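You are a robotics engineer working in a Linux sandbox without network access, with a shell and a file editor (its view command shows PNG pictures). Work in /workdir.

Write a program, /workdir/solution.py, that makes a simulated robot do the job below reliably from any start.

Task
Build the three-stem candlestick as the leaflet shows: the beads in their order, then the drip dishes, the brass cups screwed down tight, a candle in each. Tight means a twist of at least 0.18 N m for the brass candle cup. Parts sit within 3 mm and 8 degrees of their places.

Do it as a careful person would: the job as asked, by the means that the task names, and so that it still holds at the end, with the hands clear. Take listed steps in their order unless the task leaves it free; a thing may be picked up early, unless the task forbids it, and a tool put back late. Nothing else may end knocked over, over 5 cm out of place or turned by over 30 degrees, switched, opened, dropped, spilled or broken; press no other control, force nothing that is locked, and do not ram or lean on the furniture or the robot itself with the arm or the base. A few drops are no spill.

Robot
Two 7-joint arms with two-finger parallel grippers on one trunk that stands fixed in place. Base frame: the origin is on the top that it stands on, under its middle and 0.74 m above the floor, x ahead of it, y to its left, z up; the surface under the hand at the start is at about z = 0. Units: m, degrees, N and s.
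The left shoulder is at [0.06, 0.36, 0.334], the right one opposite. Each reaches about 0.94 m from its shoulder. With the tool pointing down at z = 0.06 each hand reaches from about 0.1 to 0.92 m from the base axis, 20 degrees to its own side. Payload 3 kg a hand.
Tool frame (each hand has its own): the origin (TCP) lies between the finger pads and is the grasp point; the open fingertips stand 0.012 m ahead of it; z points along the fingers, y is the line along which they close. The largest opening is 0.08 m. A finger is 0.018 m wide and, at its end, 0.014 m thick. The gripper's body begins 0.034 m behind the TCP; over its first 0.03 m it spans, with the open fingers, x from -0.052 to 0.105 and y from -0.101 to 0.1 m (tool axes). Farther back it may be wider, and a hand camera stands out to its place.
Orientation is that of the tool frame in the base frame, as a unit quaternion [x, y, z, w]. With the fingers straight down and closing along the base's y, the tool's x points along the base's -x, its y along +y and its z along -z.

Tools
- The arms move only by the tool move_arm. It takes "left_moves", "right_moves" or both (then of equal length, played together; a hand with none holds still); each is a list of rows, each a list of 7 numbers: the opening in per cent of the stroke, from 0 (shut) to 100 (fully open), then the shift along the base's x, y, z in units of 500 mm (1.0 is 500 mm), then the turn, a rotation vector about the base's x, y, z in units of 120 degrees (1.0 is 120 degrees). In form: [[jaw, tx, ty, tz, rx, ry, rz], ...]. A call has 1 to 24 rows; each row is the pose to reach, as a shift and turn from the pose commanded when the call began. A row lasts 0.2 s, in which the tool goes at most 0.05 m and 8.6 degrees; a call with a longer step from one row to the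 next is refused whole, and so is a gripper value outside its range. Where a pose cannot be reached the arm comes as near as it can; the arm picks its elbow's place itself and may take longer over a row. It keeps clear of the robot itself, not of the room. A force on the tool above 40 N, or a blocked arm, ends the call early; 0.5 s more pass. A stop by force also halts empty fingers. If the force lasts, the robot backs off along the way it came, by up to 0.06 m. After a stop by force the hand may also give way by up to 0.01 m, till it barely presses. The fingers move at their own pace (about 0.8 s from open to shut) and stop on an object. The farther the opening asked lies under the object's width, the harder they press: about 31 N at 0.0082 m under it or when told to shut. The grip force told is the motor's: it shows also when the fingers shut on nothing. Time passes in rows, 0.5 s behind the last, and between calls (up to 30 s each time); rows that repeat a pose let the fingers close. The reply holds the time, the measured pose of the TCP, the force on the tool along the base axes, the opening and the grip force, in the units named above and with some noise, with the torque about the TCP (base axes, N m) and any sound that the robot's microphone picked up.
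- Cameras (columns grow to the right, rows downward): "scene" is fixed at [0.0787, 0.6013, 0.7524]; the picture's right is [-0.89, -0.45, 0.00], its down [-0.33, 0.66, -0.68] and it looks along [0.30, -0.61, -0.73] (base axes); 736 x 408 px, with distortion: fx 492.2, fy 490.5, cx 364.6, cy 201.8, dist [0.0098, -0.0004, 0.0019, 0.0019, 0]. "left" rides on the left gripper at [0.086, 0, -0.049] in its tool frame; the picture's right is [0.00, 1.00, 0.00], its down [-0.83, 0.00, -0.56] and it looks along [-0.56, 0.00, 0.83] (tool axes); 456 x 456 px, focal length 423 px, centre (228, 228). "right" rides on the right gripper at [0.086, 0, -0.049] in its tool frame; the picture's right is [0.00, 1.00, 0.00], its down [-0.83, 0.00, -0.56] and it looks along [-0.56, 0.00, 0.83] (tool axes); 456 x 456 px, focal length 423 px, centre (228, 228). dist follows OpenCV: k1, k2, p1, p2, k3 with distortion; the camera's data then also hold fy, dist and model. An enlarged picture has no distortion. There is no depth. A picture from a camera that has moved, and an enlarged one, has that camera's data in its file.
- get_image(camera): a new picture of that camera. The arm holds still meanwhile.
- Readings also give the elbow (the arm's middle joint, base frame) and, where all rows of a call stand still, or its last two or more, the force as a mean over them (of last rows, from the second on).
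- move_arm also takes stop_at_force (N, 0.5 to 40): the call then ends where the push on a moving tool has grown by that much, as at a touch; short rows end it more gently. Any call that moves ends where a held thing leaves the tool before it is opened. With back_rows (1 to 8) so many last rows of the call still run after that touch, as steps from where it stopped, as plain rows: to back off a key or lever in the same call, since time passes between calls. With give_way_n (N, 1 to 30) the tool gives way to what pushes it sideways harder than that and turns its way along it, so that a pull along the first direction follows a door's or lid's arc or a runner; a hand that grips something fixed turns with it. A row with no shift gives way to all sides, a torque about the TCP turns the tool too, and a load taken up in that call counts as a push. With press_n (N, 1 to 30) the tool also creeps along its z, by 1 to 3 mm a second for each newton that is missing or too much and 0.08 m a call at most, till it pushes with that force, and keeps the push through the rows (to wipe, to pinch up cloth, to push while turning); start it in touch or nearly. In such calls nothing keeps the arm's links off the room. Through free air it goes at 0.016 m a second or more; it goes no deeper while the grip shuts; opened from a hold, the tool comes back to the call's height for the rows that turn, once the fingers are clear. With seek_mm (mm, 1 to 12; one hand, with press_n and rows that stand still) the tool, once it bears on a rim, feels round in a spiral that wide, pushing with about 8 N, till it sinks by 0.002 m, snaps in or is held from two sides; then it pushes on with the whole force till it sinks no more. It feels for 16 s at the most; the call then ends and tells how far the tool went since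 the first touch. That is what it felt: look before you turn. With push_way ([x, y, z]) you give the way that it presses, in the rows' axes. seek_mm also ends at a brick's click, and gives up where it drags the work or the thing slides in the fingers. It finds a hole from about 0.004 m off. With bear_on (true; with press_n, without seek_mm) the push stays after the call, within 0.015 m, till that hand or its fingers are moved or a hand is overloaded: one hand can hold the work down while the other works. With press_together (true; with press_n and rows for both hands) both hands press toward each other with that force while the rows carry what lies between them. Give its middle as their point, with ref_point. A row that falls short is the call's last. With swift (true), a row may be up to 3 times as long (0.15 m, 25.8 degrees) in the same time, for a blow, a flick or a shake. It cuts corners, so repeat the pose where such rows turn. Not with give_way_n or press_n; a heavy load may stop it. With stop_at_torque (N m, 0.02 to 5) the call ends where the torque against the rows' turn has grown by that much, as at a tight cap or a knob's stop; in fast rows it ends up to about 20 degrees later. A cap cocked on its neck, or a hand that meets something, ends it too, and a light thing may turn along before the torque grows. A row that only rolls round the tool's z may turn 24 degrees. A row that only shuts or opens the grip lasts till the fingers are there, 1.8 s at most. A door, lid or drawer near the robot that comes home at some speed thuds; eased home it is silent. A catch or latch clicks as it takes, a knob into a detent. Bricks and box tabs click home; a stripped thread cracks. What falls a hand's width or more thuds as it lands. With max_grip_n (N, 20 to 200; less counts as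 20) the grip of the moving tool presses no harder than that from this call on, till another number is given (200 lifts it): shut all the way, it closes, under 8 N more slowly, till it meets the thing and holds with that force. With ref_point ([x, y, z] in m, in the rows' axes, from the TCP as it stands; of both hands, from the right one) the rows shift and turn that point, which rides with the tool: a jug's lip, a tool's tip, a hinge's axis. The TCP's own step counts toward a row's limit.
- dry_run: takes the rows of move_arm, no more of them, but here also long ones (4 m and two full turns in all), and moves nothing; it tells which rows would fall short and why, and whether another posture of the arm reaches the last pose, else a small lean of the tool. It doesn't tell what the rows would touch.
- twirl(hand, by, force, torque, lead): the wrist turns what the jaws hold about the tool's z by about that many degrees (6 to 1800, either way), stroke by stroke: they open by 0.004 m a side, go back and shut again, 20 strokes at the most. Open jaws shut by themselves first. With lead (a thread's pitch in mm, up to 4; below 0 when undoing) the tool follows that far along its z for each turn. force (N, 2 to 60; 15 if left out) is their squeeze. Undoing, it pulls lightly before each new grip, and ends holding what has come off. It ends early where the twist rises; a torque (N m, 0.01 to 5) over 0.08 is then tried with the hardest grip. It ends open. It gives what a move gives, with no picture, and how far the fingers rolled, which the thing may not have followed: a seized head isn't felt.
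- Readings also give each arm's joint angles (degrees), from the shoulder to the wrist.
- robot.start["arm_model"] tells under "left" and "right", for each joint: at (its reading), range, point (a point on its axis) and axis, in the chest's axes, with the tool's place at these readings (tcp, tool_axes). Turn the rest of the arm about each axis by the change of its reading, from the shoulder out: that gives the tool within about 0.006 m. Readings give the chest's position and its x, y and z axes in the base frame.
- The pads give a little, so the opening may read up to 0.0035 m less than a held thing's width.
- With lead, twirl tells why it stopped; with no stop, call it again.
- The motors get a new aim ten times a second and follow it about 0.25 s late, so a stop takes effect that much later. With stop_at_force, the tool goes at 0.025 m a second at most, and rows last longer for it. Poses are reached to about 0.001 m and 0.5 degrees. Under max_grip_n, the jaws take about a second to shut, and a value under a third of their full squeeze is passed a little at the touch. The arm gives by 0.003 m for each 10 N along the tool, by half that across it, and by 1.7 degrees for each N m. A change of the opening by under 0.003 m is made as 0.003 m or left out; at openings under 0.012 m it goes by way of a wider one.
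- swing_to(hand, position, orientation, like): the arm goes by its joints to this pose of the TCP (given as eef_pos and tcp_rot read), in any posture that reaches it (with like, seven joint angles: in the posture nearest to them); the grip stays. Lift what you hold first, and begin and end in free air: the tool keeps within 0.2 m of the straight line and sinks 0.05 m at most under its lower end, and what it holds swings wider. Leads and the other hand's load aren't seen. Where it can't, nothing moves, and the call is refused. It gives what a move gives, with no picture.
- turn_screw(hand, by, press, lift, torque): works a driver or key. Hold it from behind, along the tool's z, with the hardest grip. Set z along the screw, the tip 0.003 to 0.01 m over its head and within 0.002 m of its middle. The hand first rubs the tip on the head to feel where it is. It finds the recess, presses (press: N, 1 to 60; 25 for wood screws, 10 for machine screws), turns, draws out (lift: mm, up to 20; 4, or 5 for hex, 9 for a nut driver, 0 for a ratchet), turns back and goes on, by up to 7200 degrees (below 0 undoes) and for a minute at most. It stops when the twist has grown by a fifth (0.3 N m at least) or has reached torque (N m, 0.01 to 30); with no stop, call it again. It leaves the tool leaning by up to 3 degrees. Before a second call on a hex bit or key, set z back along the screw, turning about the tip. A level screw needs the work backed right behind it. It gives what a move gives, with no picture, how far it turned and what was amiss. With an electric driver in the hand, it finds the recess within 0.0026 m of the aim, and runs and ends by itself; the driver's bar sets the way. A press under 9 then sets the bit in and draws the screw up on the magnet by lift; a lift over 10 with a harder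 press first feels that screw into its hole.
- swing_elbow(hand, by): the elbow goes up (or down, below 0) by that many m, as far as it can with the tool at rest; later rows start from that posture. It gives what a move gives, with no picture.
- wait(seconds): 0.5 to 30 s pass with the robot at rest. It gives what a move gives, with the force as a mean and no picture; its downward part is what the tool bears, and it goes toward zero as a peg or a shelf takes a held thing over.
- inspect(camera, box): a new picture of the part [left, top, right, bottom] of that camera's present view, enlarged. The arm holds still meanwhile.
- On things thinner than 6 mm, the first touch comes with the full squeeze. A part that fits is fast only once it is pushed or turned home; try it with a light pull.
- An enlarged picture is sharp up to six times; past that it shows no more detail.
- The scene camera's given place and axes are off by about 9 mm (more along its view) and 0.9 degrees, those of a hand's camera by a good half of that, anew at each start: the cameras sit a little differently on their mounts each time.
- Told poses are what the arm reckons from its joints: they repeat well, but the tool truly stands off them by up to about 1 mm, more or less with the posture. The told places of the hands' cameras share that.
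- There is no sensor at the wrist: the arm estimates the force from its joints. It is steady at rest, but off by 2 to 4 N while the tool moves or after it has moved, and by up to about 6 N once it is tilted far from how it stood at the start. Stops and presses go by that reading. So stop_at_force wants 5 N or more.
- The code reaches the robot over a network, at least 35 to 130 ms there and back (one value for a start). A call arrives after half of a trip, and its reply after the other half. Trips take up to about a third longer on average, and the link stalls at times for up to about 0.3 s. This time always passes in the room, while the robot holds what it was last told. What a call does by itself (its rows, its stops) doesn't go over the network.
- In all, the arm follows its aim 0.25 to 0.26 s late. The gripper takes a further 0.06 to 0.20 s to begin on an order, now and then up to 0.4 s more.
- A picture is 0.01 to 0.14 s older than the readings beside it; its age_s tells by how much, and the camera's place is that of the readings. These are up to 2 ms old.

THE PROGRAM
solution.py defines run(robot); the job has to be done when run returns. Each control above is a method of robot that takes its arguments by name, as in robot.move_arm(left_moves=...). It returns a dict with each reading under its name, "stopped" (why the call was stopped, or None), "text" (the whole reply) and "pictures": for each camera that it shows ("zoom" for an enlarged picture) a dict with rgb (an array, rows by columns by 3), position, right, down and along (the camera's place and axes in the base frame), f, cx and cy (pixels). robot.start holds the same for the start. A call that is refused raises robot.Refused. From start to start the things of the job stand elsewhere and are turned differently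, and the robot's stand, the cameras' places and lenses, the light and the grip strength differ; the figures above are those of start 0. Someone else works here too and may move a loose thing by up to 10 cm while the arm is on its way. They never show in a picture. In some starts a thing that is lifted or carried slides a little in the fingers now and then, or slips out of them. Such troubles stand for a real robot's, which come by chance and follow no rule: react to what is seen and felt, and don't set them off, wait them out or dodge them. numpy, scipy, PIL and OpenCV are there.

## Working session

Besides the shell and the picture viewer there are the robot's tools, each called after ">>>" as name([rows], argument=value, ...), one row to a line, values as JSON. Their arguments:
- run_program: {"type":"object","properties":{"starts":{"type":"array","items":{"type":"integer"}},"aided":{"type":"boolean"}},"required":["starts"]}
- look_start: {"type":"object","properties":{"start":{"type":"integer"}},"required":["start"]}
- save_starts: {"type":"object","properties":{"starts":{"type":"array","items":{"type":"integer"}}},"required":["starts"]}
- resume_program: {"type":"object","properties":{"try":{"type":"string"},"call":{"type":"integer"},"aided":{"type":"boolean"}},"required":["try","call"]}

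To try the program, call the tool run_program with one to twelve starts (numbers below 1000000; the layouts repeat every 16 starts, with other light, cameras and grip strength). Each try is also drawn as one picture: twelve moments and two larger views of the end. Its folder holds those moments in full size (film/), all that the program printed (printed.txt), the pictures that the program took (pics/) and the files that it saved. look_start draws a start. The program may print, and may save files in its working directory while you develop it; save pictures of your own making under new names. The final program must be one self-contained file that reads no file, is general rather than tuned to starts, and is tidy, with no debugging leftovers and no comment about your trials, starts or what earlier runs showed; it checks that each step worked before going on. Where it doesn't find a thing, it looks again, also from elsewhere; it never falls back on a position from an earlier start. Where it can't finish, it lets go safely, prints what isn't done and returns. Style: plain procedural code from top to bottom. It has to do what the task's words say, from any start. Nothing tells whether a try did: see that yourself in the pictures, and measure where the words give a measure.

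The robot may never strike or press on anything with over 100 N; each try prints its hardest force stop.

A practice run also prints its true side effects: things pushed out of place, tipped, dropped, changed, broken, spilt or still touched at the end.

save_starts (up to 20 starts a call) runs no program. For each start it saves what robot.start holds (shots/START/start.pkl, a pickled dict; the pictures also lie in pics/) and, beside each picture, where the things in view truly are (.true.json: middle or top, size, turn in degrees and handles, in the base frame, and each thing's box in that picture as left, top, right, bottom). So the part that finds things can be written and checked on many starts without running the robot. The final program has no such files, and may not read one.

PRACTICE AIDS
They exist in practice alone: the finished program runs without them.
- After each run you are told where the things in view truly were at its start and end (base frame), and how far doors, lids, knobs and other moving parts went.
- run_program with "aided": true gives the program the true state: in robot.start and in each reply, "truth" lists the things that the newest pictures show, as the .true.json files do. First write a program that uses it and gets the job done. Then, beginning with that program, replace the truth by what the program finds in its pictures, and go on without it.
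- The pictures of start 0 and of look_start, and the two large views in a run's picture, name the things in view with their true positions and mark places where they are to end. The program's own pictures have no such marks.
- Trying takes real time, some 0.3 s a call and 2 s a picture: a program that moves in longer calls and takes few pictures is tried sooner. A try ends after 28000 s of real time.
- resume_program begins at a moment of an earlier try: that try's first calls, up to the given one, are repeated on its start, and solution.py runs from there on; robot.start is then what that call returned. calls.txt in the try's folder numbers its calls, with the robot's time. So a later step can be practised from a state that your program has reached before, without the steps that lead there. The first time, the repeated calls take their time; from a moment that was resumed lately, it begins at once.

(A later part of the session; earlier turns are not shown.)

```bash
cd /workdir && cat src/c_geom.py src/d_coll.py src/d_stand.py
```

```text
# ------------------------------------------------------------------ geometry

def unit(v):
    v = np.asarray(v, float)
    return v / np.maximum(np.linalg.norm(v, axis=-1, keepdims=True), 1e-12)


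def angle_between(a, b):
    return np.degrees(np.arccos(np.clip(np.sum(unit(a) * unit(b), -1), -1, 1)))


def bearing(direction):
    return np.degrees(np.arctan2(direction[1], direction[0]))


def pose(position=(0, 0, 0), rotation=np.eye(3)):
    T = np.eye(4)
    T[:3, :3], T[:3, 3] = rotation, position
    return T


def turn(axis, degrees):
    return Rotation.from_rotvec(unit(axis) * np.radians(degrees)).as_matrix()


def shifted(T, shift):
    T = np.array(T)
    T[..., :3, 3] += shift
    return T


def backed(T, distance):
    """The tool pose drawn back along its own fingers."""
    return shifted(T, -distance * T[..., :3, 2])


def raised(T, distance):
    return shifted(T, distance * UP)


def apply(T, points):
    return points @ np.swapaxes(T[..., :3, :3], -1, -2) + T[..., None, :3, 3]


def upright_to(axis):
    """The least rotation that takes z to the axis."""
    hinge = np.cross(UP, axis)
    return turn(hinge if np.linalg.norm(hinge) > 1e-9 else (1, 0, 0), angle_between(UP, axis))


def tool_rotation(yaw, lean=0.0):
    """Fingers down, turned by yaw; a positive lean raises the camera's side."""
    return turn(UP, yaw) @ turn((0, 1, 0), lean) @ np.diag([-1.0, 1.0, -1.0])


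def lean_of(T):
    return np.degrees(np.arctan2(T[2, 0], -T[2, 2]))


# ---------------------------------------------------------------- kinematics

def read_arm(start, hand):
    model = start["arm_model"][hand]
    chest = pose(start["chest position"], np.array(start["chest axes"]).T)
    tool = pose(model["tcp"], Rotation.from_matrix(np.array(model["tool_axes"]).T).as_matrix())
    return {"at": np.radians(model["at"]), "range": np.radians(model["range"]),
            "point": apply(chest, np.array(model["point"])),
            "axis": unit(np.array(model["axis"]) @ chest[:3, :3].T), "tool": chest @ tool}


def forward(hand, postures):
    """Tool poses, joint points and joint axes for a batch of postures."""
    arm = world["arms"][hand]
    postures = np.atleast_2d(postures)
    T = np.tile(np.eye(4), (len(postures), 1, 1))
    points, axes = [], []
    for j in range(7):
        points.append(T[:, :3, :3] @ arm["point"][j] + T[:, :3, 3])
        axes.append(T[:, :3, :3] @ arm["axis"][j])
        K = np.cross(np.eye(3), arm["axis"][j])
        by = (postures[:, j] - arm["at"][j])[:, None, None]
        T[:, :3, :3] = T[:, :3, :3] @ (np.eye(3) + np.sin(by) * K + (1 - np.cos(by)) * (K @ K))
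        T[:, :3, 3] = points[-1] - T[:, :3, :3] @ arm["point"][j]
    return T @ arm["tool"], np.stack(points, 1), np.stack(axes, 1)


def strain(hand, postures):
    """How awkward the postures are (near a limit, elbow or wrist twisted), with its gradient."""
    low, high = world["arms"][hand]["range"].T
    near_low, near_high = np.exp((low - postures) / 0.12), np.exp((postures - high) / 0.12)
    twist = np.array([0.02, 0.03, 0.15, 0.0, 0.08, 0.0, 0.0])
    cost = (near_low + near_high + twist * postures ** 2).sum(-1)
    return cost, (near_high - near_low) / 0.12 + 2 * twist * postures


def jacobian(T, points, axes):
    """How the tool shifts and turns with each joint; a radian counts as 0.3 m."""
    return np.concatenate([np.cross(axes, T[:, None, :3, 3] - points), 0.3 * axes], 2)


def clumsiness(hand, postures):
    """A cost for postures in which some small move of the tool takes a large one of the joints."""
    least = np.linalg.svd(jacobian(*forward(hand, postures)), compute_uv=False)[:, -1]
    return 7 * np.clip(1 - least / 0.055, 0, None) ** 2


def inverse(hand, poses, postures, relax=0):
    """Postures for the poses, from the given ones; the first `relax` steps also ease the strain."""
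    low, high = world["arms"][hand]["range"].T
    q = np.array(postures, float)
    for step in range(relax + 14):
        T, points, axes = forward(hand, q)
        twist = Rotation.from_matrix(poses[:, :3, :3] @ np.swapaxes(T[:, :3, :3], 1, 2)).as_rotvec()
        error = np.hstack([poses[:, :3, 3] - T[:, :3, 3], 0.3 * twist])
        J = jacobian(T, points, axes)
        ease = np.clip(-0.5 * strain(hand, q)[1], -0.15, 0.15) * (step < relax)
        wanted = error[..., None] - np.swapaxes(J, 1, 2) @ ease[..., None]
        change = ease + (J @ np.linalg.solve(np.swapaxes(J, 1, 2) @ J + 3e-4 * np.eye(6), wanted))[..., 0]
        change /= np.maximum(1, np.abs(change).max(1, keepdims=True) / 0.4)
        q = np.clip(q + change, low + 0.04, high - 0.04)
        if step >= relax and np.abs(error).max() < 0.1 * MM:
            break
    return q, np.linalg.norm(error, axis=1) < 0.5 * MM


def first_guesses(hand, poses):
    """Several starting postures for each pose: the elbow to either side, the wrist roughly rolled."""
    arm = world["arms"][hand]
    out = poses[:, :3, 3] - 0.2 * poses[:, :3, 2] - arm["point"][0]
    toward = np.radians(bearing(out.T)) * arm["axis"][0, 2]
    far = np.clip((np.hypot(out[:, 0], out[:, 1]) - 0.3) / 0.45, 0, 1)
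    guesses = []
    for elbow, wrist in ((0, 0), (0.8, 0), (-0.8, 0), (0, 1.5), (0, -1.5)):
        q = np.zeros((len(poses), 7))
        q[:, 0], q[:, 2], q[:, 4] = toward - elbow, elbow, wrist
        q[:, 1], q[:, 3], q[:, 5] = -0.1 + far, 2.7 - 1.5 * far, 0.8
        T, _, axes = forward(hand, q)
        has, wants = T[:, :3, 1], poses[:, :3, 1]
        twist = np.arctan2(np.sum(np.cross(has, wants) * axes[:, 6], 1), np.sum(has * wants, 1))
        middle = arm["range"][6].mean()
        q[:, 6] = (twist - middle + np.pi) % (2 * np.pi) - np.pi + middle
        guesses.append(q)
    return np.stack(guesses, 1)


# ---------------------------------------------------------------- collisions

def box(T, half, rounding=0.0):
    return {"pose": T, "half": np.array(half, float) - rounding, "rounding": rounding}


def cylinder(centre, axis, radius, half_length, rounding=0.0):
    return box(pose(centre, upright_to(axis)), (radius, half_length), rounding)


def capsule(a, b, radius):
    a, b = np.asarray(a, float), np.asarray(b, float)
    return cylinder((a + b) / 2, b - a, radius, np.linalg.norm(b - a) / 2 + radius, radius)


def distance_to(shape, points):
    local = np.abs((points - shape["pose"][:3, 3]) @ shape["pose"][:3, :3])
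    if len(shape["half"]) == 2:
        local = np.stack([np.hypot(local[..., 0], local[..., 1]), local[..., 2]], -1)
    over = local - shape["half"]
    outside = np.sqrt(np.sum(np.maximum(over, 0) ** 2, -1))
    return outside + np.minimum(over.max(-1), 0) - shape["rounding"]


def clearance(balls, shapes):
    """The least gap, up to FAR_ENOUGH, between each set of balls (x, y, z, radius) and the shapes."""
    centres = balls[..., :3].mean(1)
    spread = (np.linalg.norm(balls[..., :3] - centres[:, None], axis=-1) + balls[..., 3]).max(1)
    gaps = np.full(len(balls), FAR_ENOUGH)
    for shape in shapes:
        near = np.flatnonzero(distance_to(shape, centres) - spread < gaps)
        if len(near):
            gap = distance_to(shape, balls[near, :, :3]) - balls[near, :, 3]
            gaps[near] = np.minimum(gaps[near], gap.min(1))
    return gaps


def box_skin(low, high, step, margin):
    """Balls all over the faces of a box."""
    ticks = [np.linspace(a, b, int(np.ceil((b - a) / step)) + 1) for a, b in zip(low, high)]
    grid = np.stack(np.meshgrid(*ticks), -1).reshape(-1, 3)
    skin = grid[(np.isclose(grid, low) | np.isclose(grid, high)).any(1)]
    return np.column_stack([skin, np.full(len(skin), margin)])


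def gripper_balls(opening):
    """The fingers and the gripper's body, in the tool frame, as separate sets of balls."""
    finger = box_skin((-0.009, 0, -0.034), (0.009, 0.014, 0.012), 0.008, 0.001)
    finger[:, 1] += opening / 2 + np.clip(-finger[:, 2] - 0.004, 0, 0.03) * 0.45 * (finger[:, 1] > 0)
    camera = box_skin((-0.014, -0.015, -0.028), (0.014, 0.015, 0.002), 0.015, 0.004)
    camera[:, :3] = apply(CAMERA_MOUNT @ pose(rotation=turn(UP, 90)), camera[:, :3]) + (0.0, 0, -0.004)
    return [np.vstack([finger, finger * (1, -1, 1, 1)]),
            box_skin((-0.018, -0.1, -0.06), (0.018, 0.1, -0.035), 0.013, 0.005),
            np.vstack([camera, box_skin((-0.052, -0.018, -0.082), (-0.03, 0.018, -0.044), 0.013, 0.004),
                       [(x, 0, -0.1 + 0.33 * (x - 0.03), 0.012) for x in (0.04, 0.055, 0.07)]]),
            np.array([(0, y, z, 0.032) for y in np.linspace(-0.08, 0.08, 7) for z in (-0.08, -0.115)]
                     + [(0, 0, z, 0.055) for z in (-0.145, -0.18, -0.215, -0.25)])]


def part_balls(name, grip):
    """A held part in the tool frame; grip is its pose there."""
    ring = np.radians(np.arange(0, 360, 30))
    skin = np.array([(r * np.cos(a), r * np.sin(a), z) for r, z in KINDS[name]["outline"] for a in ring])
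    return np.column_stack([apply(grip, skin), np.zeros(len(skin))])


def tool_clearance(poses, ball_sets, shapes):
    gaps = np.full(len(poses), FAR_ENOUGH)
    for balls in ball_sets:
        free = np.flatnonzero(gaps > -0.002)
        radii = np.broadcast_to(balls[:, 3:], (len(free), len(balls), 1))
        placed = np.concatenate([apply(poses[free], balls[:, :3]), radii], 2)
        gaps[free] = np.minimum(gaps[free], clearance(placed, shapes))
    return gaps


def link_balls(hand, postures):
    """The arm from above the shoulder to the wrist; the forearm bulges to its inner side."""
    _, point, axis = forward(hand, postures)
    inward = axis[:, 5] * (1 if hand == "right" else -1)
    along = unit(np.sum((point[:, 4] - point[:, 3]) * axis[:, 4], 1, keepdims=True) * axis[:, 4])
    balls = [(point[:, 1] + t * (point[:, 2] - point[:, 1]), 0.07) for t in (0.7, 0.9)]
    balls += [(point[:, 3] + side * axis[:, 3], 0.07) for side in (-0.05, 0.05)]
    balls += [(point[:, 4] - back * along, 0.07) for back in (0.32, 0.25)]
    balls += [(point[:, 4] - back * along + side * inward, 0.062) for back in (0.17, 0.09, 0.0) for side in (0, 0.075)]
    return np.stack([np.column_stack([c, np.full(len(c), r)]) for c, r in balls], 1)


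def robot_shapes(hand, other_parked=False):
    """What the hand has to keep clear of on the robot itself: mast, head, both pedestals, the other arm."""
    shapes = [capsule((0.012, 0, 0.1), (-0.19, 0, 1.0), 0.04), box(pose((-0.03, 0, 0.06)), (0.11, 0.048, 0.065), 0.02),
              box(pose((-0.12, 0, 0.98)), (0.22, 0.15, 0.17))]
    for side in HANDS:
        shoulder = world["arms"][side]["point"][0]
        foot = shoulder * (1, 1, 0)
        shapes += [capsule(foot, shoulder, 0.075), capsule(foot + (-0.09, 0, 0.04), foot + (-0.02, 0, 0.04), 0.08),
                   box(pose(foot + (-0.07, 0, 0)), (0.085, 0.096, 0.025), 0.015)]
    T, point, axis = (v[0] for v in forward(OTHER[hand], np.radians(PARKED) if other_parked else posture(OTHER[hand])))
    shapes += [capsule(point[1] - 0.06 * axis[1], point[1] + 0.06 * axis[1], 0.08),
               capsule(point[1], point[2], 0.085), capsule(point[3], point[4], 0.11),
               capsule(point[4], T[:3, 3] - 0.07 * T[:3, 2], 0.13)]
    return shapes


def hand_clearance(poses, ball_sets, shapes):
    """As tool_clearance, but also minding the zones about the pedestals from which the robot bars its grippers."""
    shoulders = [arm["point"][0] for arm in world["arms"].values()]
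    zones = [capsule(shoulder * (1, 1, 0), shoulder, 0.101) for shoulder in shoulders]
    return np.minimum(tool_clearance(poses, ball_sets, shapes), tool_clearance(poses, ball_sets[:3], zones))


def part_shape(part):
    shape = KINDS[part["kind"]]
    return cylinder(part["centre"], part["axis"], shape["radius"], shape["height"] / 2, shape["rounding"])


def things(without_part=None, without_stem=None):
    """What stands and lies about on the table and the board."""
    parts = [part_shape(part) for part in world["parts"] if part is not without_part]
    return world["room"] + world["rack"] + stand_shapes(without_stem) + parts


def obstacles(hand, without_part=None):
    return robot_shapes(hand) + world["floors"] + things(without_part)


def postures_for(hand, stages, shapes):
    """For each series of poses, the easiest posture to begin it in, and its strain (infinite where none is clear)."""
    guesses = first_guesses(hand, stages[0])
    first = np.hstack([inverse(hand, np.repeat(stages[0], guesses.shape[1], 0), guesses.reshape(-1, 7), relax)[0]
                       .reshape(guesses.shape) for relax in (26, 2)])
    series, count = first.shape[:2]
    first, cost = first.reshape(-1, 7), np.zeros(series * count)
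    for poses in stages:
        alive = np.flatnonzero(np.isfinite(cost))
        if len(alive):
            q, reached = inverse(hand, poses[alive // count], first[alive])
            gaps = clearance(link_balls(hand, q), shapes)
            here = strain(hand, q)[0] + clumsiness(hand, q) + 30 * (FAR_ENOUGH - gaps)
            cost[alive] = np.maximum(cost[alive], np.where(reached & (gaps > 0), here, np.inf))
    best = cost.reshape(-1, count).argmin(1) + count * np.arange(series)
    return first[best], cost[best]



# ----------------------------------------------------------------- the stand

def stack_top(names):
    """The height at which the next part rests on a stack of these."""
    return STAND_HALF[2] + sum(KINDS[name]["height"] - SUNK.get(name, 0) for name in names)


def on_stem(stem, height):
    return apply(world["stand"], TIPS * (1, 1, 0))[stem] + height * UP


def seat(name, stem):
    """Where the middle of that part is to be on the stem."""
    names = [other for other, its_stem in JOB if its_stem == stem]
    return on_stem(stem, stack_top(names[:names.index(name)]) + KINDS[name]["height"] / 2)


def steps_left():
    return [(name, stem) for name, stem in JOB if name not in world["stacks"][stem]]


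def crown(stem):
    """The topmost thing of a stem: its kind, its height, and from where up it shows."""
    stack = world["stacks"][stem]
    if stack and stack[-1] in ("cup", "candle"):
        return stack[-1], seat(stack[-1], stem)[2], None
    return "tip", TIPS[stem, 2], stack_top(stack) - TIPS[stem, 2] + 0.002


def stand_base():
    return box(world["stand"], STAND_HALF)


def stand_shapes(without_stem=None):
    if world["stand"] is None:
        return []
    shapes = [stand_base()]
    for stem, stack in enumerate(world["stacks"]):
        if stem != without_stem:
            shapes.append(capsule(on_stem(stem, 0), on_stem(stem, TIPS[stem, 2] - 0.004), 0.006))
        shapes += [part_shape({"kind": name, "centre": seat(name, stem), "axis": UP}) for name in stack]
    return shapes
```

```bash
cd /workdir && cat src/e_move.py
```

```text
# -------------------------------------------------------------------- motion

def call(control, **arguments):
    """Use a control of the robot and keep its readings."""
    try:
        reply = getattr(world["robot"], control)(**arguments)
    except world["robot"].Refused as reason:
        raise Refusal(f"{control} was refused: {reason}") from None
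    if "t" in reply:
        world["readings"] = reply
    return reply


def tool_pose(hand):
    readings = world["readings"]
    return pose(readings[hand + "_eef_pos"], Rotation.from_quat(readings[hand + "_tcp_rot"]).as_matrix())


def posture(hand):
    return np.radians(world["readings"][hand + "_joint angles"])


def grip_width(hand):
    return world["readings"][hand + "_grip_width"]


def rows_through(hand, poses):
    now = tool_pose(hand)
    jaw = 100 * world["opening"][hand] / FULL_OPENING
    twists = Rotation.from_matrix(poses[:, :3, :3] @ now[:3, :3].T).as_rotvec(degrees=True)
    rows = np.column_stack([np.full(len(poses), jaw), (poses[:, :3, 3] - now[:3, 3]) / 0.5, twists / 120])
    return {hand + "_moves": rows.tolist()}


def move(hand, poses, **options):
    """Take the tool through the poses, one a row; tell why the move stopped, if it did."""
    return call("move_arm", **rows_through(hand, poses), **options)["stopped"]


def is_at(hand, T, within=0.0035):
    return np.linalg.norm((tool_pose(hand) - T)[:3, 3]) < within


def line(start, end, step):
    shift = end[:3, 3] - start[:3, 3]
    twist = Rotation.from_matrix(end[:3, :3] @ start[:3, :3].T).as_rotvec()
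    count = int(np.clip(np.ceil(max(np.linalg.norm(shift) / step, np.linalg.norm(twist) / 0.1)), 1, 24))
    return np.array([pose(start[:3, 3] + t * shift, Rotation.from_rotvec(t * twist).as_matrix() @ start[:3, :3])
                     for t in np.arange(1, count + 1) / count])


def slide(hand, T, step=0.02, **options):
    return move(hand, line(tool_pose(hand), T, step), **options)


def set_jaws(hand, opening, **options):
    world["opening"][hand] = float(np.clip(opening, 0, FULL_OPENING))
    slide(hand, tool_pose(hand), **options)


def carried_balls(hand):
    held = world["held"]
    load = [part_balls(held["part"]["kind"], held["grip"])] if held and held["hand"] == hand else []
    return gripper_balls(grip_width(hand)) + load


def path_gaps(hand, start, end, shapes):
    """Tool places, and the gaps of hand and of arm to the shapes, while the joints go straight from start to end."""
    t = np.linspace(0, 1, 4 + int(np.abs(end - start).sum() / 0.06))
    path = start + t[:, None] * (end - start)
    T = forward(hand, path)[0]
    gaps = hand_clearance(T, carried_balls(hand), shapes), clearance(link_balls(hand, path), shapes)
    return T[:, :3, 3], np.column_stack(gaps)


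def leg_is_clear(leg, route_ends, room):
    """A way may be as narrow as the ends of the whole route are, but has to widen away from them."""
    places, gaps = leg
    needed = np.min([gap[0] + 0.1 * np.linalg.norm(places - place[0], axis=1)[:, None] for place, gap in route_ends], 0)
    return (gaps >= np.minimum(needed - 0.002, room)).all()


def waypoints(hand, start, goal):
    """Postures to travel by: the latest ones, some about the ends and the middle, some drawn in to the shoulder."""
    ends = np.array([start, (start + goal) / 2, goal])
    poses = forward(hand, ends)[0]
    outward = unit((poses[:, :3, 3] - world["arms"][hand]["point"][0]) * (1, 1, 0))
    offsets = [raised(poses, rise) for rise in (0.03, 0.07, 0.13, 0.22)] + [backed(poses, 0.08)]
    offsets += [shifted(poses, by * (way + UP)) for way in (outward, (1.5, 0, 0)) for by in (0.04, 0.1)]
    clear_of_ends, reached = inverse(hand, np.concatenate(offsets), np.tile(ends, (len(offsets), 1)))
    drawn_in = [(q[0] + q[2], shoulder, 0, elbow, 0, np.radians(180) - shoulder - elbow, q[6])
                for q in ends for shoulder, elbow in np.radians([(-35, 135), (-25, 155), (-5, 140)])]
    return np.vstack([start, goal, *world["trail"][hand][-5:], clear_of_ends[reached], drawn_in])


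def find_route(hand, goal, shapes, room):
    """The quickest chain of postures that leads to the goal with that much room, or None."""
    nodes = waypoints(hand, posture(hand), goal)
    places = forward(hand, nodes)[0][:, :3, 3]
    seconds = 0.8 + np.degrees(np.abs(nodes[:, None] - nodes)).max(2) / 42
    seconds += 4 * np.linalg.norm(places[:, None] - places, axis=2)
    ends = [path_gaps(hand, q, q, shapes) for q in nodes[:2]]
    settled = {i for i, q in enumerate(nodes) if i > 1 and not leg_is_clear(path_gaps(hand, q, q, shapes), ends, room)}
    queue = [(0, 0, [0])]
    while queue:
        _, spent, chain = heapq.heappop(queue)
        last = chain[-1]
        if last in settled or (last and not leg_is_clear(path_gaps(hand, *nodes[chain[-2:]], shapes), ends, room)):
            continue
        if last == 1:
            return list(nodes[chain[1:]])
        settled.add(last)
        for other in set(range(len(nodes))) - settled:
            cost = spent + seconds[last, other]
            heapq.heappush(queue, (cost + (other != 1) * seconds[other, 1], cost, chain + [other]))
    return None


def swing(hand, q):
    T = forward(hand, q)[0][0]
    return call("swing_to", hand=hand, position=T[:3, 3].tolist(), like=np.degrees(q).tolist(),
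                orientation=Rotation.from_matrix(T[:3, :3]).as_quat().tolist())["stopped"]


def follow(hand, q):
    """Lead the tool, row by row, the way it would go if the joints went straight to the posture."""
    start = posture(hand)
    path = forward(hand, start + np.linspace(0, 1, 200)[:, None] * (q - start))[0]
    shifts = np.linalg.norm(np.diff(path[:, :3, 3], axis=0), axis=1)
    twists = Rotation.from_matrix(path[1:, :3, :3] @ np.swapaxes(path[:-1, :3, :3], 1, 2)).magnitude()
    progress = np.cumsum(np.maximum(shifts / 0.035, np.degrees(twists) / 6))
    marks = np.linspace(0, progress[-1], int(progress[-1]) + 2)[1:]
    path = path[1 + np.minimum(np.searchsorted(progress, marks), len(progress) - 1)]
    for first in range(0, len(path), 24):
        rows = path[first:first + 24]
        stopped = move(hand, rows)
        if stopped or not is_at(hand, rows[-1], 0.02):
            return stopped or "it fell short"
    elbow_now, elbow_wanted = forward(hand, [posture(hand), q])[1][:, 3, 2]
    if elbow_wanted - elbow_now > 0.03:
        call("swing_elbow", hand=hand, by=elbow_wanted - elbow_now)
    return None


def is_plain(places):
    """Whether a tool's way keeps near enough to the straight line for a swing."""
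    astray = np.linalg.norm(np.cross(places - places[0], unit(places[-1] - places[0])), axis=1).max()
    return astray < 0.16 and places[[0, -1], 2].min() - places[:, 2].min() < 0.04


def go_leg(hand, q):
    """Swing over the roomy stretch of the joints' way; close to the robot itself, or leaning back, use rows."""
    places, gaps = path_gaps(hand, posture(hand), q, robot_shapes(hand))
    way, roomy = np.linspace(posture(hand), q, len(places)), gaps.min(1) >= FAR_ENOUGH
    first = roomy.argmax()
    last = first + np.append(roomy[first:], False).argmin() - 1
    if last - first > len(way) / 5 and places[:, 2].max() < 0.55 and is_plain(places[first:last + 1]):
        try:
            stopped = (first > 0 and follow(hand, way[first])) or swing(hand, way[last])
            if stopped or last == len(way) - 1:
                return stopped
        except Refusal:
            return follow(hand, q)
    return follow(hand, q)


def travel(hand, goal):
    """Bring the arm to a posture through free air; tell whether it got there."""
    held = world["held"]
    shapes = obstacles(hand, held and held["part"])
    route = find_route(hand, goal, shapes, SWING_ROOM) or find_route(hand, goal, shapes, SWING_ROOM / 2.5)
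    for q in route or []:
        world["trail"][hand].append(posture(hand))
        stopped = go_leg(hand, q)
        if stopped:
            raise Setback(f"the {hand} arm was stopped on its way: {stopped}")
    return route is not None


def take_turn(hand):
    """Lean the other arm back, out of this one's way, and bring this one forward."""
    for side, wanted in ((OTHER[hand], PARKED), (hand, READY)):
        if (tool_pose(side)[2, 3] > 0.55) != (wanted is PARKED):
            for stage in (READY, wanted):
                q = np.radians(stage)
                q[6] = np.clip(posture(side)[6], -2, 0.5)
                if np.abs(q - posture(side)).max() > 0.1 and not travel(side, q):
                    raise Setback(f"the {side} arm found no way")
    world["working hand"] = hand
```

```bash
cd /workdir && cat src/f_view.py src/g_fit.py src/h_find.py
```

```text
# ------------------------------------------------------------------ pictures

def picture(hand, region=None):
    """A picture of the hand's camera, or a region of it enlarged."""
    reply = call("inspect", camera=hand, box=region) if region else call("get_image", camera=hand)
    data = reply["pictures"]["zoom" if region else hand]
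    axes = Rotation.from_matrix(np.column_stack([data["right"], data["down"], data["along"]])).as_matrix()
    tool = tool_pose(hand)
    return {"hand": hand, "rgb": data["rgb"], "told": pose((tool @ CAMERA_MOUNT)[:3, 3], axes), "f": data["f"],
            "middle": np.array([data["cx"], data["cy"]]) - 0.5, "tool": tool, "opening": grip_width(hand)}


def steady_picture(hand):
    call("wait", seconds=0.5)
    return picture(hand)


def camera_pose(view):
    return view["told"] @ world["mount error"][view["hand"]]


def project(view, points):
    T = camera_pose(view)
    local = (points - T[:3, 3]) @ T[:3, :3]
    return view["middle"] + view["f"] * local[..., :2] / np.maximum(local[..., 2:], 1e-3)


def rays(view, pixels):
    flat = (np.asarray(pixels, float) - view["middle"]) / view["f"]
    return unit(np.concatenate([flat, np.ones_like(flat[..., :1])], -1) @ camera_pose(view)[:3, :3].T)


def at_height(view, pixels, height):
    """Where the pixels' rays meet a level plane."""
    eye, along = camera_pose(view)[:3, 3], rays(view, pixels)
    return eye + along * (height - eye[2]) / np.minimum(along[..., 2:], -1e-3)


def in_sight(view, points):
    """Whether the points lie in the picture and are not behind the fingers."""
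    pixels = project(view, points)
    seen = (pixels > 1).all(-1) & (pixels < np.array(view["rgb"].shape[1::-1]) - 2).all(-1)
    eye, local = ((p - view["tool"][:3, 3]) @ view["tool"][:3, :3] for p in (camera_pose(view)[:3, 3], points))
    for x in np.linspace(-0.009, 0.009, 5):
        meets = eye + (local - eye) * (x - eye[0]) / np.minimum(local[..., :1] - eye[0], -1e-3)
        beside = np.abs(meets[..., 1]) - view["opening"] / 2
        seen &= (local[..., 0] > x - 0.004) | (meets[..., 2] > 0.0135) | (beside < -0.001) | (beside > 0.024)
    return seen


def region_about(view, point, reach):
    """The square of the picture that holds what lies within reach of a point; None if the point is out of view."""
    size, middle = view["rgb"].shape[0], project(view, point)
    if not in_sight(view, point):
        return None
    half = int(np.clip(reach * view["f"] / np.linalg.norm(point - view["told"][:3, 3]), size / 12, size / 2 - 1))
    left, top = (int(v) for v in np.clip(middle - half, 0, size - 2 * half))
    return [left, top, left + 2 * half, top + 2 * half]


def close_up(view, point, reach):
    region = region_about(view, point, reach)
    return region and picture(view["hand"], region)


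def crop(view, point, reach):
    region = region_about(view, point, reach)
    if region is None:
        return None
    left, top, right, bottom = region
    return {**view, "rgb": view["rgb"][top:bottom, left:right], "middle": view["middle"] - (left, top)}


def look_at(hand, target, distance, wish):
    """A picture of the target from where `wish`, a cost of the viewing direction, is low; None if there is no way."""
    turns = np.array([tool_rotation(yaw, lean) for yaw in range(0, 360, 20) for lean in (-15, 0, 18, 34, 52)])
    directions = turns @ CAMERA_MOUNT[:3, 2]
    poses = np.array([pose(target - distance * d - R @ CAMERA_MOUNT[:3, 3], R) for R, d in zip(turns, directions)])
    shapes = obstacles(hand)
    sight = target - np.linspace(0.05, distance, 16)[:, None] * directions[:, None]
    blocked = clearance(np.concatenate([sight, np.full((len(sight), 16, 1), 0.012)], 2), shapes) < 0
    free = np.flatnonzero(hand_clearance(poses, carried_balls(hand), shapes) > 0.012)
    if len(free) == 0:
        return None
    q, cost = postures_for(hand, [poses[free]], shapes)
    cost += (wish(directions) + 2 * blocked)[free] + 0.15 * np.abs(q - posture(hand)).max(1)
    for i in np.argsort(cost)[:4]:
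        if np.isfinite(cost[i]) and travel(hand, q[i]):
            return steady_picture(hand)
    return None


def from_above(directions):
    return angle_between(directions, -UP) / 12


def unlike(views):
    """The wish for a slanting view from another side than those so far."""
    def wish(directions):
        cost = np.abs(angle_between(directions, -UP) - 34) / 25
        for view in views:
            cost += np.clip(58 - angle_between(directions, view["told"][:3, 2]), 0, None) ** 2 / 900
        return cost
    return wish


# ------------------------------------------------------------ fitting shapes

RIM = 48  # points on an outline


def tints(rgb, blur):
    """Brightness, redness and blueness of each pixel, as logarithms."""
    light = np.log(cv2.GaussianBlur(rgb.astype(np.float32), (0, 0), blur) + 8)
    return light - light[..., 1:2] * np.float32([1, 0, 1])


def likeness(tint, colour):
    """How far, from 0 to 1, each pixel is of that colour."""
    def distance(names):
        return np.min([np.hypot(tint[..., 0] - u, tint[..., 2] - v) for name in names for u, v in COLOURS[name]], 0)
    if colour == "white":
        bright = tint[..., 1] - np.percentile(tint[::4, ::4, 1], 97)
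        return np.clip(1.15 + bright / 0.7, 0, 1) * np.clip(2.5 - np.hypot(tint[..., 0], tint[..., 2]) / 0.2, 0, 1)
    return np.clip(0.5 + (distance(set(COLOURS) - {colour}) - distance([colour])) / 0.2, 0, 1)


def across(axes):
    """Two directions square to each axis and to each other."""
    first = unit(np.cross(axes, (0.36, 0.8, 0.48)))
    return first, np.cross(axes, first)


def fan(axes, count):
    angles = np.linspace(0, 2 * np.pi, count, endpoint=False)[:, None]
    first, second = across(axes)
    return np.cos(angles) * first[:, None] + np.sin(angles) * second[:, None]


def outline_points(shape, centres, axes, eye):
    """Evenly spaced points on the outline that each posed shape has from the eye, and the outward normals."""
    sight, axes = (centres - eye)[:, None], axes[:, None]
    sideways = fan(unit(sight[:, 0]), 36)
    normals = sideways
    for _ in range(2):
        along = np.sum(normals * axes, -1, keepdims=True)
        extent = np.sqrt(1 - np.minimum(along ** 2, 1)) * shape["outline"][:, 0] + along * shape["outline"][:, 1]
        corner, outward = shape["outline"][extent.argmax(-1)], unit(normals - along * axes)
        normals = unit(sideways - sight * extent.max(-1, keepdims=True) / np.sum(sight ** 2, -1, keepdims=True))
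    corners = corner[..., :1] * outward + corner[..., 1:] * axes
    sides = np.roll(corners, -1, 1) - corners
    normals = np.cross(sides, sight + corners)
    lengths = np.linalg.norm(normals, axis=-1) + 1e-12
    ends = np.cumsum(lengths, 1)
    marks = ends[:, -1:] * (np.arange(RIM) + 0.5) / RIM
    side = (np.arange(len(ends))[:, None], (ends[:, None] < marks[..., None]).sum(-1))
    share = 1 - (ends[side] - marks) / lengths[side]
    return centres[:, None] + corners[side] + share[..., None] * sides[side], unit(normals[side])


def edge_points(shape, centres, axes, eye):
    """Points, normals and weights of all edges in sight: first the outline, then the circles."""
    points, normals = ([v] for v in outline_points(shape, centres, axes, eye))
    weights = [np.ones(points[0].shape[:2])]
    spokes = fan(axes, 20)
    for radius, height, end, least in shape["circles"]:
        ring = centres[:, None] + height * axes[:, None] + radius * spokes
        points.append(ring)
        normals.append(unit(np.cross(np.cross(axes[:, None], spokes), ring - eye)))
        head_on = end * np.sum(unit(eye - ring) * axes[:, None], -1)
        weights.append(np.clip((head_on - least) / 0.15, 0, 1))
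    return np.hstack(points), np.hstack(normals), np.hstack(weights)


def find_edges(view, layers, points, normals, reach):
    """How far along each normal, within reach, the picture has its edge, and how plain that edge is (0 to 1)."""
    pixels = project(view, points)
    steps = np.linspace(-1.2, 1.2, 13, dtype=np.float32)
    stride = (project(view, points + reach * normals) - pixels).astype(np.float32)
    probes = pixels.astype(np.float32)[..., None, :] + steps[:, None] * stride[..., None, :]
    seen = cv2.remap(layers, probes.reshape(len(points), -1, 2), None, cv2.INTER_LINEAR,
                     borderMode=cv2.BORDER_REPLICATE).reshape(*probes.shape[:3], 4)
    change = seen[..., :-2, :] - seen[..., 2:, :]
    contrast = np.sqrt(np.sum(change[..., :3] ** 2, -1))
    strength = contrast / (contrast + 0.07)
    strength[:, :RIM] *= 0.35 + 0.65 * np.clip(2 * change[:, :RIM, :, 3], -0.3, 1)
    liked = strength * (1 - 0.3 * steps[1:-1] ** 2)
    best = liked.argmax(-1)[..., None]
    near = contrast ** 2 * (np.abs(np.arange(11) - best) <= 1) + 1e-9
    offsets = reach * (near * steps[1:-1]).sum(-1) / near.sum(-1)
    return offsets, np.take_along_axis(strength, best, -1)[..., 0], in_sight(view, points)


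def fit(name, views, centres, axes, give, reaches, shown_from=None, floor=-1.0):
    """Fit the shape to the pictures from each first guess; return the best centre and axis, and their score.

    `give` is how freely (x, y, z in m, axis in radians) a fit may leave its guess; `reaches` are in mm.
    Edges lower on the part than `shown_from` count as hidden, and a fit that sinks under `floor` scores less.
    """
    shape = KINDS[name]
    shown_from = shape["shown from"] if shown_from is None else shown_from
    centres, axes = (np.array(v, float) for v in np.broadcast_arrays(np.atleast_2d(centres), np.atleast_2d(axes)))
    give = np.array([*give[:3], give[3], give[3], give[3]])
    stiffness, moved = (1.5 * MM / give) ** 2, np.zeros((len(centres), 6))
    for reach in np.array(reaches) * MM:
        stacks = []
        for view in views:
            scale = view["f"] / np.linalg.norm(centres[0] - view["told"][:3, 3])
            tint = tints(view["rgb"], max(0.6, 0.13 * reach * scale))
            stacks.append(np.dstack([tint, likeness(tint, shape["colour"])]).astype(np.float32))
        for _ in range(3):
            normal_matrix, pull, support, counted = np.diag(stiffness), -stiffness * moved, 0, 0
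            for view, layers in zip(views, stacks):
                points, normals, weights = edge_points(shape, centres, axes, camera_pose(view)[:3, 3])
                offsets, strength, seen = find_edges(view, layers, points, normals, reach)
                seen &= np.sum((points - centres[:, None]) * axes[:, None], -1) > shown_from
                agreement = strength / (1 + (offsets / max(0.4 * reach, 0.7 * MM)) ** 2) - 0.3
                support, counted = support + (weights * seen * agreement).sum(1), counted + seen[:, :RIM].sum(1)
                weights = weights * seen * strength ** 2 / (1 + (offsets / (0.5 * reach)) ** 2)
                slopes = np.concatenate([normals, np.cross(points - centres[:, None], normals)], -1)
                normal_matrix = normal_matrix + np.swapaxes(slopes * weights[..., None], 1, 2) @ slopes
                pull = pull + np.sum(slopes * (weights * offsets)[..., None], 1)
            step = np.linalg.solve(normal_matrix + np.diag([0.1] * 3 + [3e-5] * 3), pull[..., None])[..., 0]
            centres, axes, moved = centres + step[:, :3], unit(axes + np.cross(step[:, 3:], axes)), moved + step
        scores = support / np.maximum(counted, 24) - 0.02 * np.sum((moved / give) ** 2, 1)
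        scores -= 60 * np.clip(floor - 0.003 + depth_below(name, axes) - centres[:, 2], 0, None)
        keep = np.argsort(-scores)[:max(len(scores) // 3, 16)]
        centres, axes, moved, scores = centres[keep], axes[keep], moved[keep], scores[keep]
    return centres[0], axes[0], scores[0]


# ------------------------------------------- finding the stand and the room

def patches(view, colour, radius):
    """The pixels where a patch of that colour and about that radius stands out, the plainest first."""
    layer = likeness(tints(view["rgb"], 0.7), colour).astype(np.float32)
    size = radius * view["f"] / np.linalg.norm(at_height(view, view["middle"], 0.05) - view["told"][:3, 3])
    contrast = cv2.GaussianBlur(layer, (0, 0), 0.6 * size) - cv2.GaussianBlur(layer, (0, 0), 1.6 * size)
    peaks = (contrast > 0.12) & (contrast == cv2.dilate(contrast, np.ones((2 * int(size) + 1,) * 2)))
    pixels = np.argwhere(peaks)[np.argsort(-contrast[peaks]), ::-1].astype(float)
    return pixels[in_sight(view, at_height(view, pixels, 0.05))]


def around(point, reach, step):
    ticks = np.arange(-reach, reach + step / 2, step)
    return point + np.array([(x, y, 0) for x in ticks for y in ticks])


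def sight_crown(wide, stem, reach):
    """Where, within reach of its expected place, the stem's topmost thing is, and the close-up; None if it isn't."""
    name, height, shown_from = crown(stem)
    view = close_up(wide, on_stem(stem, height), reach + 0.008 + KINDS[name]["radius"] + KINDS[name]["height"] / 4)
    if view is None:
        return None
    guesses = around(on_stem(stem, height), reach, 0.004)
    centre, _, score = fit(name, [view], guesses, UP, (0.02, 0.02, 1e-5, 1e-4), (3, 1.5, 0.8), shown_from)
    note("crown", stem, name, centre - on_stem(stem, height), score)
    return (centre, view) if score > 0.3 else None


def stand_through(stems, first, last):
    """The stand's pose with these two stems at these two places."""
    along = (last - first) * np.sign(stems[1] - stems[0])
    rotation = turn(UP, np.degrees(np.arctan2(-along[0], along[1])))
    return pose(((first + last) / 2 - rotation @ TIPS[stems].mean(0)) * (1, 1, 0), rotation)


def stand_guesses(view):
    """Poses of the stand for which the picture has a fitting patch at each stem, the likeliest first."""
    places = []
    for stem in range(3):
        name, height, _ = crown(stem)
        pixels = patches(view, KINDS[name]["colour"], KINDS[name]["radius"])[:60]
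        places.append(at_height(view, pixels, height - 0.007 * (name == "tip")))
    span, centre = places[2] - places[0][:, None], (places[2] + places[0][:, None]) / 2
    misfit = np.abs(np.linalg.norm(span[..., :2], axis=-1) - np.ptp(TIPS[:, 1])) + (span[..., 1] <= 0)
    misfit += np.linalg.norm((centre[:, :, None] - places[1])[..., :2], axis=-1).min(-1, initial=1)
    pairs = np.argwhere(misfit < 0.025)[np.argsort(misfit[misfit < 0.025])]
    return [stand_through([0, 2], places[0][first], places[2][last]) for first, last in pairs[:5]]


def see_stand(wide, stems):
    """Take the stand's pose from this view; tell whether all of these stems were made out."""
    before = world["stand"]
    for guess in ([] if before is None else [before]) + stand_guesses(wide):
        world["stand"] = guess
        first = sight_crown(wide, stems[0], 0.012)
        last = first and sight_crown(wide, stems[1], 0.012)
        if last:
            world["stand"] = stand_through(stems[:2], first[0], last[0])
            if all(sight_crown(wide, stem, 0.008) for stem in stems[2:]):
                return True
    world["stand"] = before
    return False


def locate_stand(hand, stem_in_doubt=None):
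    """Look where the stand was or is likely to be, and from elsewhere if that doesn't show it."""
    middle = np.array([0.38, 0, 0.05]) if world["stand"] is None else on_stem(1, 0.1)
    for shift in ((0, 0), (0, -0.12), (0, 0.12), (-0.12, 0), (0.05, -0.22), (0.05, 0.22)):
        wide = look_at(hand, middle + (*shift, 0), 0.45, from_above)
        if wide and see_stand(wide, [stem for stem in (0, 2, 1) if stem != stem_in_doubt]):
            return
    raise Setback("the stand is not to be seen")


def adjust_camera(hand, sightings):
    """Fit how the camera sits on its hand, and where the stand is, to the tips as seen; return the misses."""
    stand = world["stand"]

    def misses(x):
        world["mount error"][hand] = pose(x[:3] * MM, Rotation.from_rotvec(x[3:6], degrees=True).as_matrix())
        world["stand"] = stand @ pose((*(x[6:8] * MM), 0), turn(UP, x[8]))
        tips = apply(world["stand"], TIPS)
        off = [(project(view, tips[stem]) - pixel) * np.linalg.norm(tips[stem] - view["told"][:3, 3]) / view["f"]
               for view, stem, pixel in sightings]
        return np.concatenate([np.ravel(off) / (0.4 * MM), x / (4, 4, 4, 0.5, 0.5, 0.5, 50, 50, 20)])

    best = least_squares(misses, np.zeros(9), loss="soft_l1").x
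    return np.linalg.norm(misses(best)[:-9].reshape(-1, 2), axis=1) * 0.4 * MM


def calibrate(hand):
    """Look at the stems' tips from several sides until the views agree."""
    views, sightings = [], []
    for distance in (0.3, 0.26, 0.3, 0.26, 0.34, 0.28, 0.32, 0.24):
        wide = look_at(hand, on_stem(1, 0.12), distance, unlike(views))
        if wide is None:
            continue
        views.append(wide)
        for stem in range(3):
            seen = sight_crown(wide, stem, 0.024 if len(views) < 4 else 0.012)
            if seen:
                sightings.append((seen[1], stem, project(seen[1], seen[0])))
        agreeing = np.sum(adjust_camera(hand, sightings) < 0.8 * MM) if sightings else 0
        if len(views) >= 5 and agreeing >= max(12, 0.8 * len(sightings)):
            return
    raise Setback(f"the {hand} camera could not make out the stems")


def top_map(views, heights):
    """A map of the table's tints, pieced together from the pictures, and the points that they lie at.

    Of the tints at these heights over each point the highest counts, so that a dark slab shows without its sides.
    """
    grid = np.dstack(np.meshgrid(np.arange(0, 0.75, 0.002), np.arange(-0.65, 0.65, 0.002), [0], indexing="ij"))
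    total, count = 0, 0
    for view in views:
        tint, seen = tints(view["rgb"], 0.7), in_sight(view, grid)[..., None]
        layers = [cv2.remap(tint, project(view, grid + z * UP).astype(np.float32), None, cv2.INTER_LINEAR)
                  for z in heights]
        total, count = total + seen * np.max(layers, 0), count + seen
    tint = total / np.maximum(count, 1)
    return np.where(count > 0, tint, np.median(tint[count[..., 0] > 0], 0)).astype(np.float32), grid


def find_outline(layer, points, allowed, depth_inside):
    """The pose, at an allowed point, for which the layer is highest just within an outline and lowest just without."""
    cells = np.dstack(np.meshgrid(*[np.arange(-180, 181) * 0.002] * 2, [0], indexing="ij"))
    best, best_contrast = None, 0.08
    for yaw in range(-15, 16):
        depth = depth_inside(cells @ turn(UP, yaw)) / 0.005
        weights = depth * np.exp(-depth ** 2 / 2)
        weights /= np.where(depth > 0, weights[depth > 0].sum(), -weights[depth < 0].sum())
        contrast = cv2.filter2D(layer, -1, weights.astype(np.float32)) * allowed
        if contrast.max() > best_contrast:
            best_contrast = contrast.max()
            best = pose(points[np.unravel_index(contrast.argmax(), contrast.shape)], turn(UP, yaw))
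    note("outline", best_contrast)
    if best is None:
        raise Setback("the board or the leaflet is not to be seen")
    return best


def room_about(board, leaflet, leaflet_half_width):
    """The leaning leaflet, the rag beside the board, and bounds that keep the arms off the walls and their fittings."""
    sheet = leaflet @ pose(rotation=turn((0, 1, 0), 30)) @ pose((0.05, 0, 0.155))
    return [box(sheet, (0.05, leaflet_half_width, 0.16)),
            box(board @ pose((0, 0.585, 0)), (0.1, 0.065), 0.04),
            box(board @ pose((0.88, 0, 0)), (0.5, 3, 3)), box(board @ pose((0.77, 0, 1.25)), (0.5, 3, 0.5)),
            box(board @ pose((0, -1.19, 0)), (3, 0.5, 3))]


def measure_room(views):
    """Find the dark board under the stand and, behind it, the foot of the white leaflet."""
    tint, points = top_map(views, (0, BOARD_HALF[2]))
    under_stand = (np.abs(points - world["stand"][:3, 3]) < np.subtract(BOARD_HALF, STAND_HALF))[..., :2].all(-1)
    board = find_outline(-tint[..., 1], points, under_stand, lambda p: (BOARD_HALF[:2] - np.abs(p[..., :2])).min(-1))
    tint, points = top_map(views, (0.003,))
    paper = np.clip(tint[..., 2] - tint[..., 0], -0.7, 0)
    behind_board = np.linalg.norm(points - apply(board, np.array([(0.2, 0, 0)])), axis=-1) < 0.14
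    leaflet = find_outline(paper, points, behind_board, lambda p: np.where(
        p[..., 0] < 0.03, np.minimum(p[..., 0], LEAFLET_HALF_WIDTH - np.abs(p[..., 1])), 1))
    world["floors"][1:] = [box(board, BOARD_HALF)]
    world["room"] = room_about(board, leaflet, LEAFLET_HALF_WIDTH + 0.004)
```

```bash
cd /workdir && cat src/i_parts.py
```

```text
# --------------------------------------------------------- finding the parts

def floor_at(points):
    """The height of what a part would lie on there: table, board or stand."""
    heights = np.zeros(np.shape(points)[:-1])
    for shape in (world["floors"][1], stand_base()):
        heights[distance_to(shape, points * np.array([1, 1, 0])) < 0] = shape["half"][2]
    return heights


def depth_below(name, axes):
    """How far the part reaches below its middle when its axis points that way."""
    rise = np.asarray(axes)[..., 2:]
    radii, heights = KINDS[name]["outline"].T
    return (np.sqrt(np.clip(1 - rise ** 2, 0, 1)) * radii - rise * heights).max(-1)


def axis_guesses(name):
    """The ways in which such a part can come to rest."""
    level = fan(UP[None], 16)[0]
    tilts = np.radians(RESTING_TILTS.get(name, (25, 50, 70, 90)))
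    ends = [UP, -UP] if name in ("cup", "dish") else [UP]
    return np.vstack(ends + [np.sin(tilt) * level + np.cos(tilt) * UP for tilt in tilts])


def kinds_of(colour):
    return [name for name, shape in KINDS.items() if shape["colour"] == colour and name != "tip"]


def best_fit(colour, views, guess, height_give, reaches):
    """The part of that colour that suits the pictures best; `guess` gives a kind's first centres and axes."""
    parts = []
    for name in kinds_of(colour):
        give = (0.02, 0.02, height_give, 0.2 if name in ("candle", "cup", "yellow") else 1.0)
        centres, axes = guess(name)
        floor = np.min(centres[:, 2] - depth_below(name, axes))
        centre, axis, score = fit(name, views, centres, axes, give, reaches, floor=floor)
        axis = -axis if KINDS[name]["either way"] and axis[2] < 0 else axis
        parts.append({"kind": name, "centre": centre, "axis": axis, "score": score, "sure": False, "tried": []})
    return max(parts, key=lambda part: part["score"])


def along_ray(name, view, pixel):
    """Resting poses of a part that shows at the pixel."""
    axes = axis_guesses(name)
    shifts = np.repeat((-0.03, 0, 0.03) if name == "candle" else 0, len(axes))[:, None]
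    axes = np.resize(axes, (len(shifts), 3))
    heights = floor_at(at_height(view, pixel, 0.04)) + depth_below(name, axes)[:, None] + shifts * axes[:, 2:]
    return at_height(view, pixel, heights) - shifts * axes, axes


def is_hidden(view, point, shapes):
    eye = view["told"][:3, 3]
    sight = point + np.linspace(0, 0.4, 60)[:, None] * unit(eye - point)
    return any(distance_to(shape, sight).min() < 0 for shape in shapes)


def find_parts(views):
    """The loose parts that the pictures show."""
    screens = robot_shapes(views[0]["hand"]) + world["room"] + stand_shapes()
    parts = []
    for colour in ("red", "green", "blue", "purple", "orange", "yellow", "white"):
        tried, reach = [], 0.09 if colour == "red" else 0.05
        for view in views:
            for pixel in patches(view, colour, KINDS[kinds_of(colour)[0]]["radius"]):
                point = at_height(view, pixel, floor_at(at_height(view, pixel, 0.04)) + 0.016)
                known = [part_shape(part) for part in parts if KINDS[part["kind"]]["colour"] == colour]
                if is_hidden(view, point, screens + known) or any(np.linalg.norm(point - p) < 0.008 for p in tried):
                    continue
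                tried.append(point)
                crops = [crop(other, point, reach) for other in views if not is_hidden(other, point, screens)]
                crops = [other for other in crops if other]
                part = best_fit(colour, crops, lambda name: along_ray(name, view, pixel), 0.001, (8, 4, 2))
                if part["score"] > -0.05:
                    parts.append(part)
    parts.sort(key=lambda part: -part["score"])
    return [part for i, part in enumerate(parts)
            if all(distance_to(part_shape(better), part["centre"]) > 0.003 for better in parts[:i])]


def resting_near(name, centre):
    """Resting poses of a part at about that place, on each floor that is close by."""
    axes = axis_guesses(name)
    rack = [RACK_HALF[2] for shape in world["rack"] if distance_to(shape, centre * (1, 1, 0)) < 0.02]
    floors = np.unique([*floor_at(around(centre, 0.02, 0.02)), *rack])
    heights = (floors[:, None] + depth_below(name, axes)).reshape(-1, 1)
    return centre * (1, 1, 0) + heights * UP, np.tile(axes, (len(floors), 1))


def socket_evidence(views, part):
    """Above zero if the pictures show the cup's socket at the head of its axis, below zero if at the foot."""
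    evidence = 0.0
    spokes = fan(part["axis"][None], 24)[0]
    for view in views:
        eye = camera_pose(view)[:3, 3]
        end_on = unit(eye - part["centre"]) @ part["axis"]
        if abs(end_on) > 0.3:
            face = part["centre"] + np.sign(end_on) * part["axis"] * KINDS["cup"]["height"] / 2
            rings = project(view, face + np.arange(3, 12.6, 0.5)[:, None, None] * MM * spokes).astype(np.float32)
            steps = np.abs(np.diff(cv2.remap(tints(view["rgb"], 0.8)[..., 1], rings, None, cv2.INTER_LINEAR), axis=0))
            bore, socket = (np.percentile(steps[ring].max(0), 35) for ring in (slice(0, 6), slice(15, 19)))
            note("end", end_on, bore, socket)
            evidence += np.sign(end_on) * np.clip(np.log((socket + 0.01) / (bore + 0.01)), -1.5, 1.5)
    return evidence


def settle(part):
    """Where a part all but stands or lies flat on its floor, take it to do so exactly."""
    axis = part["axis"]
    if abs(axis[2]) > 0.994:
        axis = np.sign(axis[2]) * UP
    elif abs(axis[2]) < 0.04:
        axis = unit(axis * (1, 1, 0))
    height = floor_at(part["centre"]) + depth_below(part["kind"], axis)
    if abs(part["centre"][2] - height) < 0.0025:
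        part.update(centre=np.array([*part["centre"][:2], height]), axis=axis)


def least_score(name):
    """Under this score a fit is taken for a chance likeness; many things look somewhat like a white dish."""
    return 0.25 if name == "dish" else 0.05


def measure(colour, views, centre):
    """The part that these close-ups show; `sure` tells whether its pose is beyond doubt."""
    directions = np.array([unit(centre - view["told"][:3, 3]) for view in views])
    spread = angle_between(directions[:, None], directions).max()
    height_give = 0.012 if spread > 25 else 0.001
    part = best_fit(colour, views, lambda name: resting_near(name, centre), height_give, (8, 4, 2, 1.2, 0.8))
    part["sure"] = spread > 25 and part["score"] > least_score(part["kind"]) + 0.15
    if part["kind"] == "cup":
        evidence = socket_evidence(views, part)
        part["axis"] = part["axis"] * (1 if evidence >= 0 else -1)
        part["sure"] = part["sure"] and abs(evidence) > 0.8
    settle(part)
    return part


def facing(axis):
    """The wish for a view that shows one end of a lying part."""
    return lambda directions: 4 * np.clip(0.65 - np.abs(directions @ axis), 0, None)


def study(hand, part):
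    """Measure a part from several sides; tell whether this hand's camera could see its place at all."""
    colour, views = KINDS[part["kind"]]["colour"], []
    for count in range(4):
        fresh, end_on = unlike(views), facing(part["axis"] * (count > 0 and abs(part["axis"][2]) < 0.6))
        wide = look_at(hand, part["centre"], 0.21, lambda directions: fresh(directions) + end_on(directions))
        view = wide and close_up(wide, part["centre"], 0.06 if colour == "red" else 0.045)
        if not view or any(angle_between(view["told"][:3, 2], old["told"][:3, 2]) < 5 for old in views):
            break
        views.append(view)
        part.update(measure(colour, views, part["centre"]), tried=part["tried"])
        truth_of(part["kind"], part["centre"])
        note("study", hand, part["kind"], part["centre"], part["axis"], part["score"], part["sure"])
        if part["sure"] or (count > 0 and part["score"] < least_score(part["kind"])):
            break
    return bool(views)


def far_hand(point):
    """The hand that reaches a place best: the one from the other side."""
    return "left" if point[1] < 0 else "right"


def survey(hand, widely=False):
    """Pictures of the table from above."""
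    places = [(0.38, 0), (0.4, -0.26), (0.15, -0.17), (0.15, 0.17), (0.4, 0.26)]
    if widely:
        places += [(0.3, 0.5), (0.55, 0.38), (0.27, 0.1), (0.05, 0.13),
                   (0.05, -0.13), (0.27, -0.1), (0.55, -0.36), (0.3, -0.48)]
    views = [look_at(hand, np.array([*place, 0]), 0.53, from_above) for place in places]
    if not any(views):
        raise Setback(f"the {hand} arm found no place to look from")
    return [view for view in views if view]


def colour_of(part):
    return KINDS[part["kind"]]["colour"]


def doubt(part):
    part.update(sure=False, tried=[])


def forget(part):
    world["parts"] = [other for other in world["parts"] if other is not part]


def namesakes(part, parts, reach):
    """Those of the parts that have this one's colour and lie within reach of it."""
    return [other for other in parts if other is not part and colour_of(other) == colour_of(part)
            and np.linalg.norm((other["centre"] - part["centre"])[:2]) < reach]


def note_parts(views):
    """Bring the list of loose parts up to date; those that have not moved keep what is known of them."""
    known, found = world["parts"], find_parts(views)
    studied = [part for part in known if part["sure"] or part["tried"]]
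    missed = [part for part in known if not namesakes(part, found, 0.007)]
    world["parts"] = [next(iter(namesakes(part, studied, 0.007)), part) for part in found]
    world["parts"] += [{**part, "score": 0, "sure": False, "tried": []} for part in missed]


def is_spurious(part):
    """Whether it is another sighting of a known part, or all loose parts of its colour are accounted for."""
    sure = [other for other in world["parts"] if other["sure"]]
    names = kinds_of(colour_of(part))
    loose = sum(name in names for name, _ in JOB) - sum(name in names for stack in world["stacks"] for name in stack)
    return bool(namesakes(part, sure, 0.012)) or len(namesakes(part, sure, np.inf)) >= loose


def study_new_parts():
    """Study what has only been seen from afar, the plain sightings first, with both hands where doubt remains."""
    for faint_too in (False, True):
        first = world["working hand"]
        for hand, any_side in ((first, False), (OTHER[first], True), (first, True)):
            for part in sorted(world["parts"], key=lambda part: part["centre"][1]):
                plain = part["score"] > least_score(part["kind"])
                due = (faint_too or plain) and (any_side or far_hand(part["centre"]) == hand)
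                if not part["sure"] and is_spurious(part):
                    forget(part)
                elif not part["sure"] and due and hand not in part["tried"]:
                    take_turn(hand)
                    part["tried"].append(hand)
                    if study(hand, part) and (part["score"] < least_score(part["kind"]) or is_spurious(part)):
                        forget(part)
```

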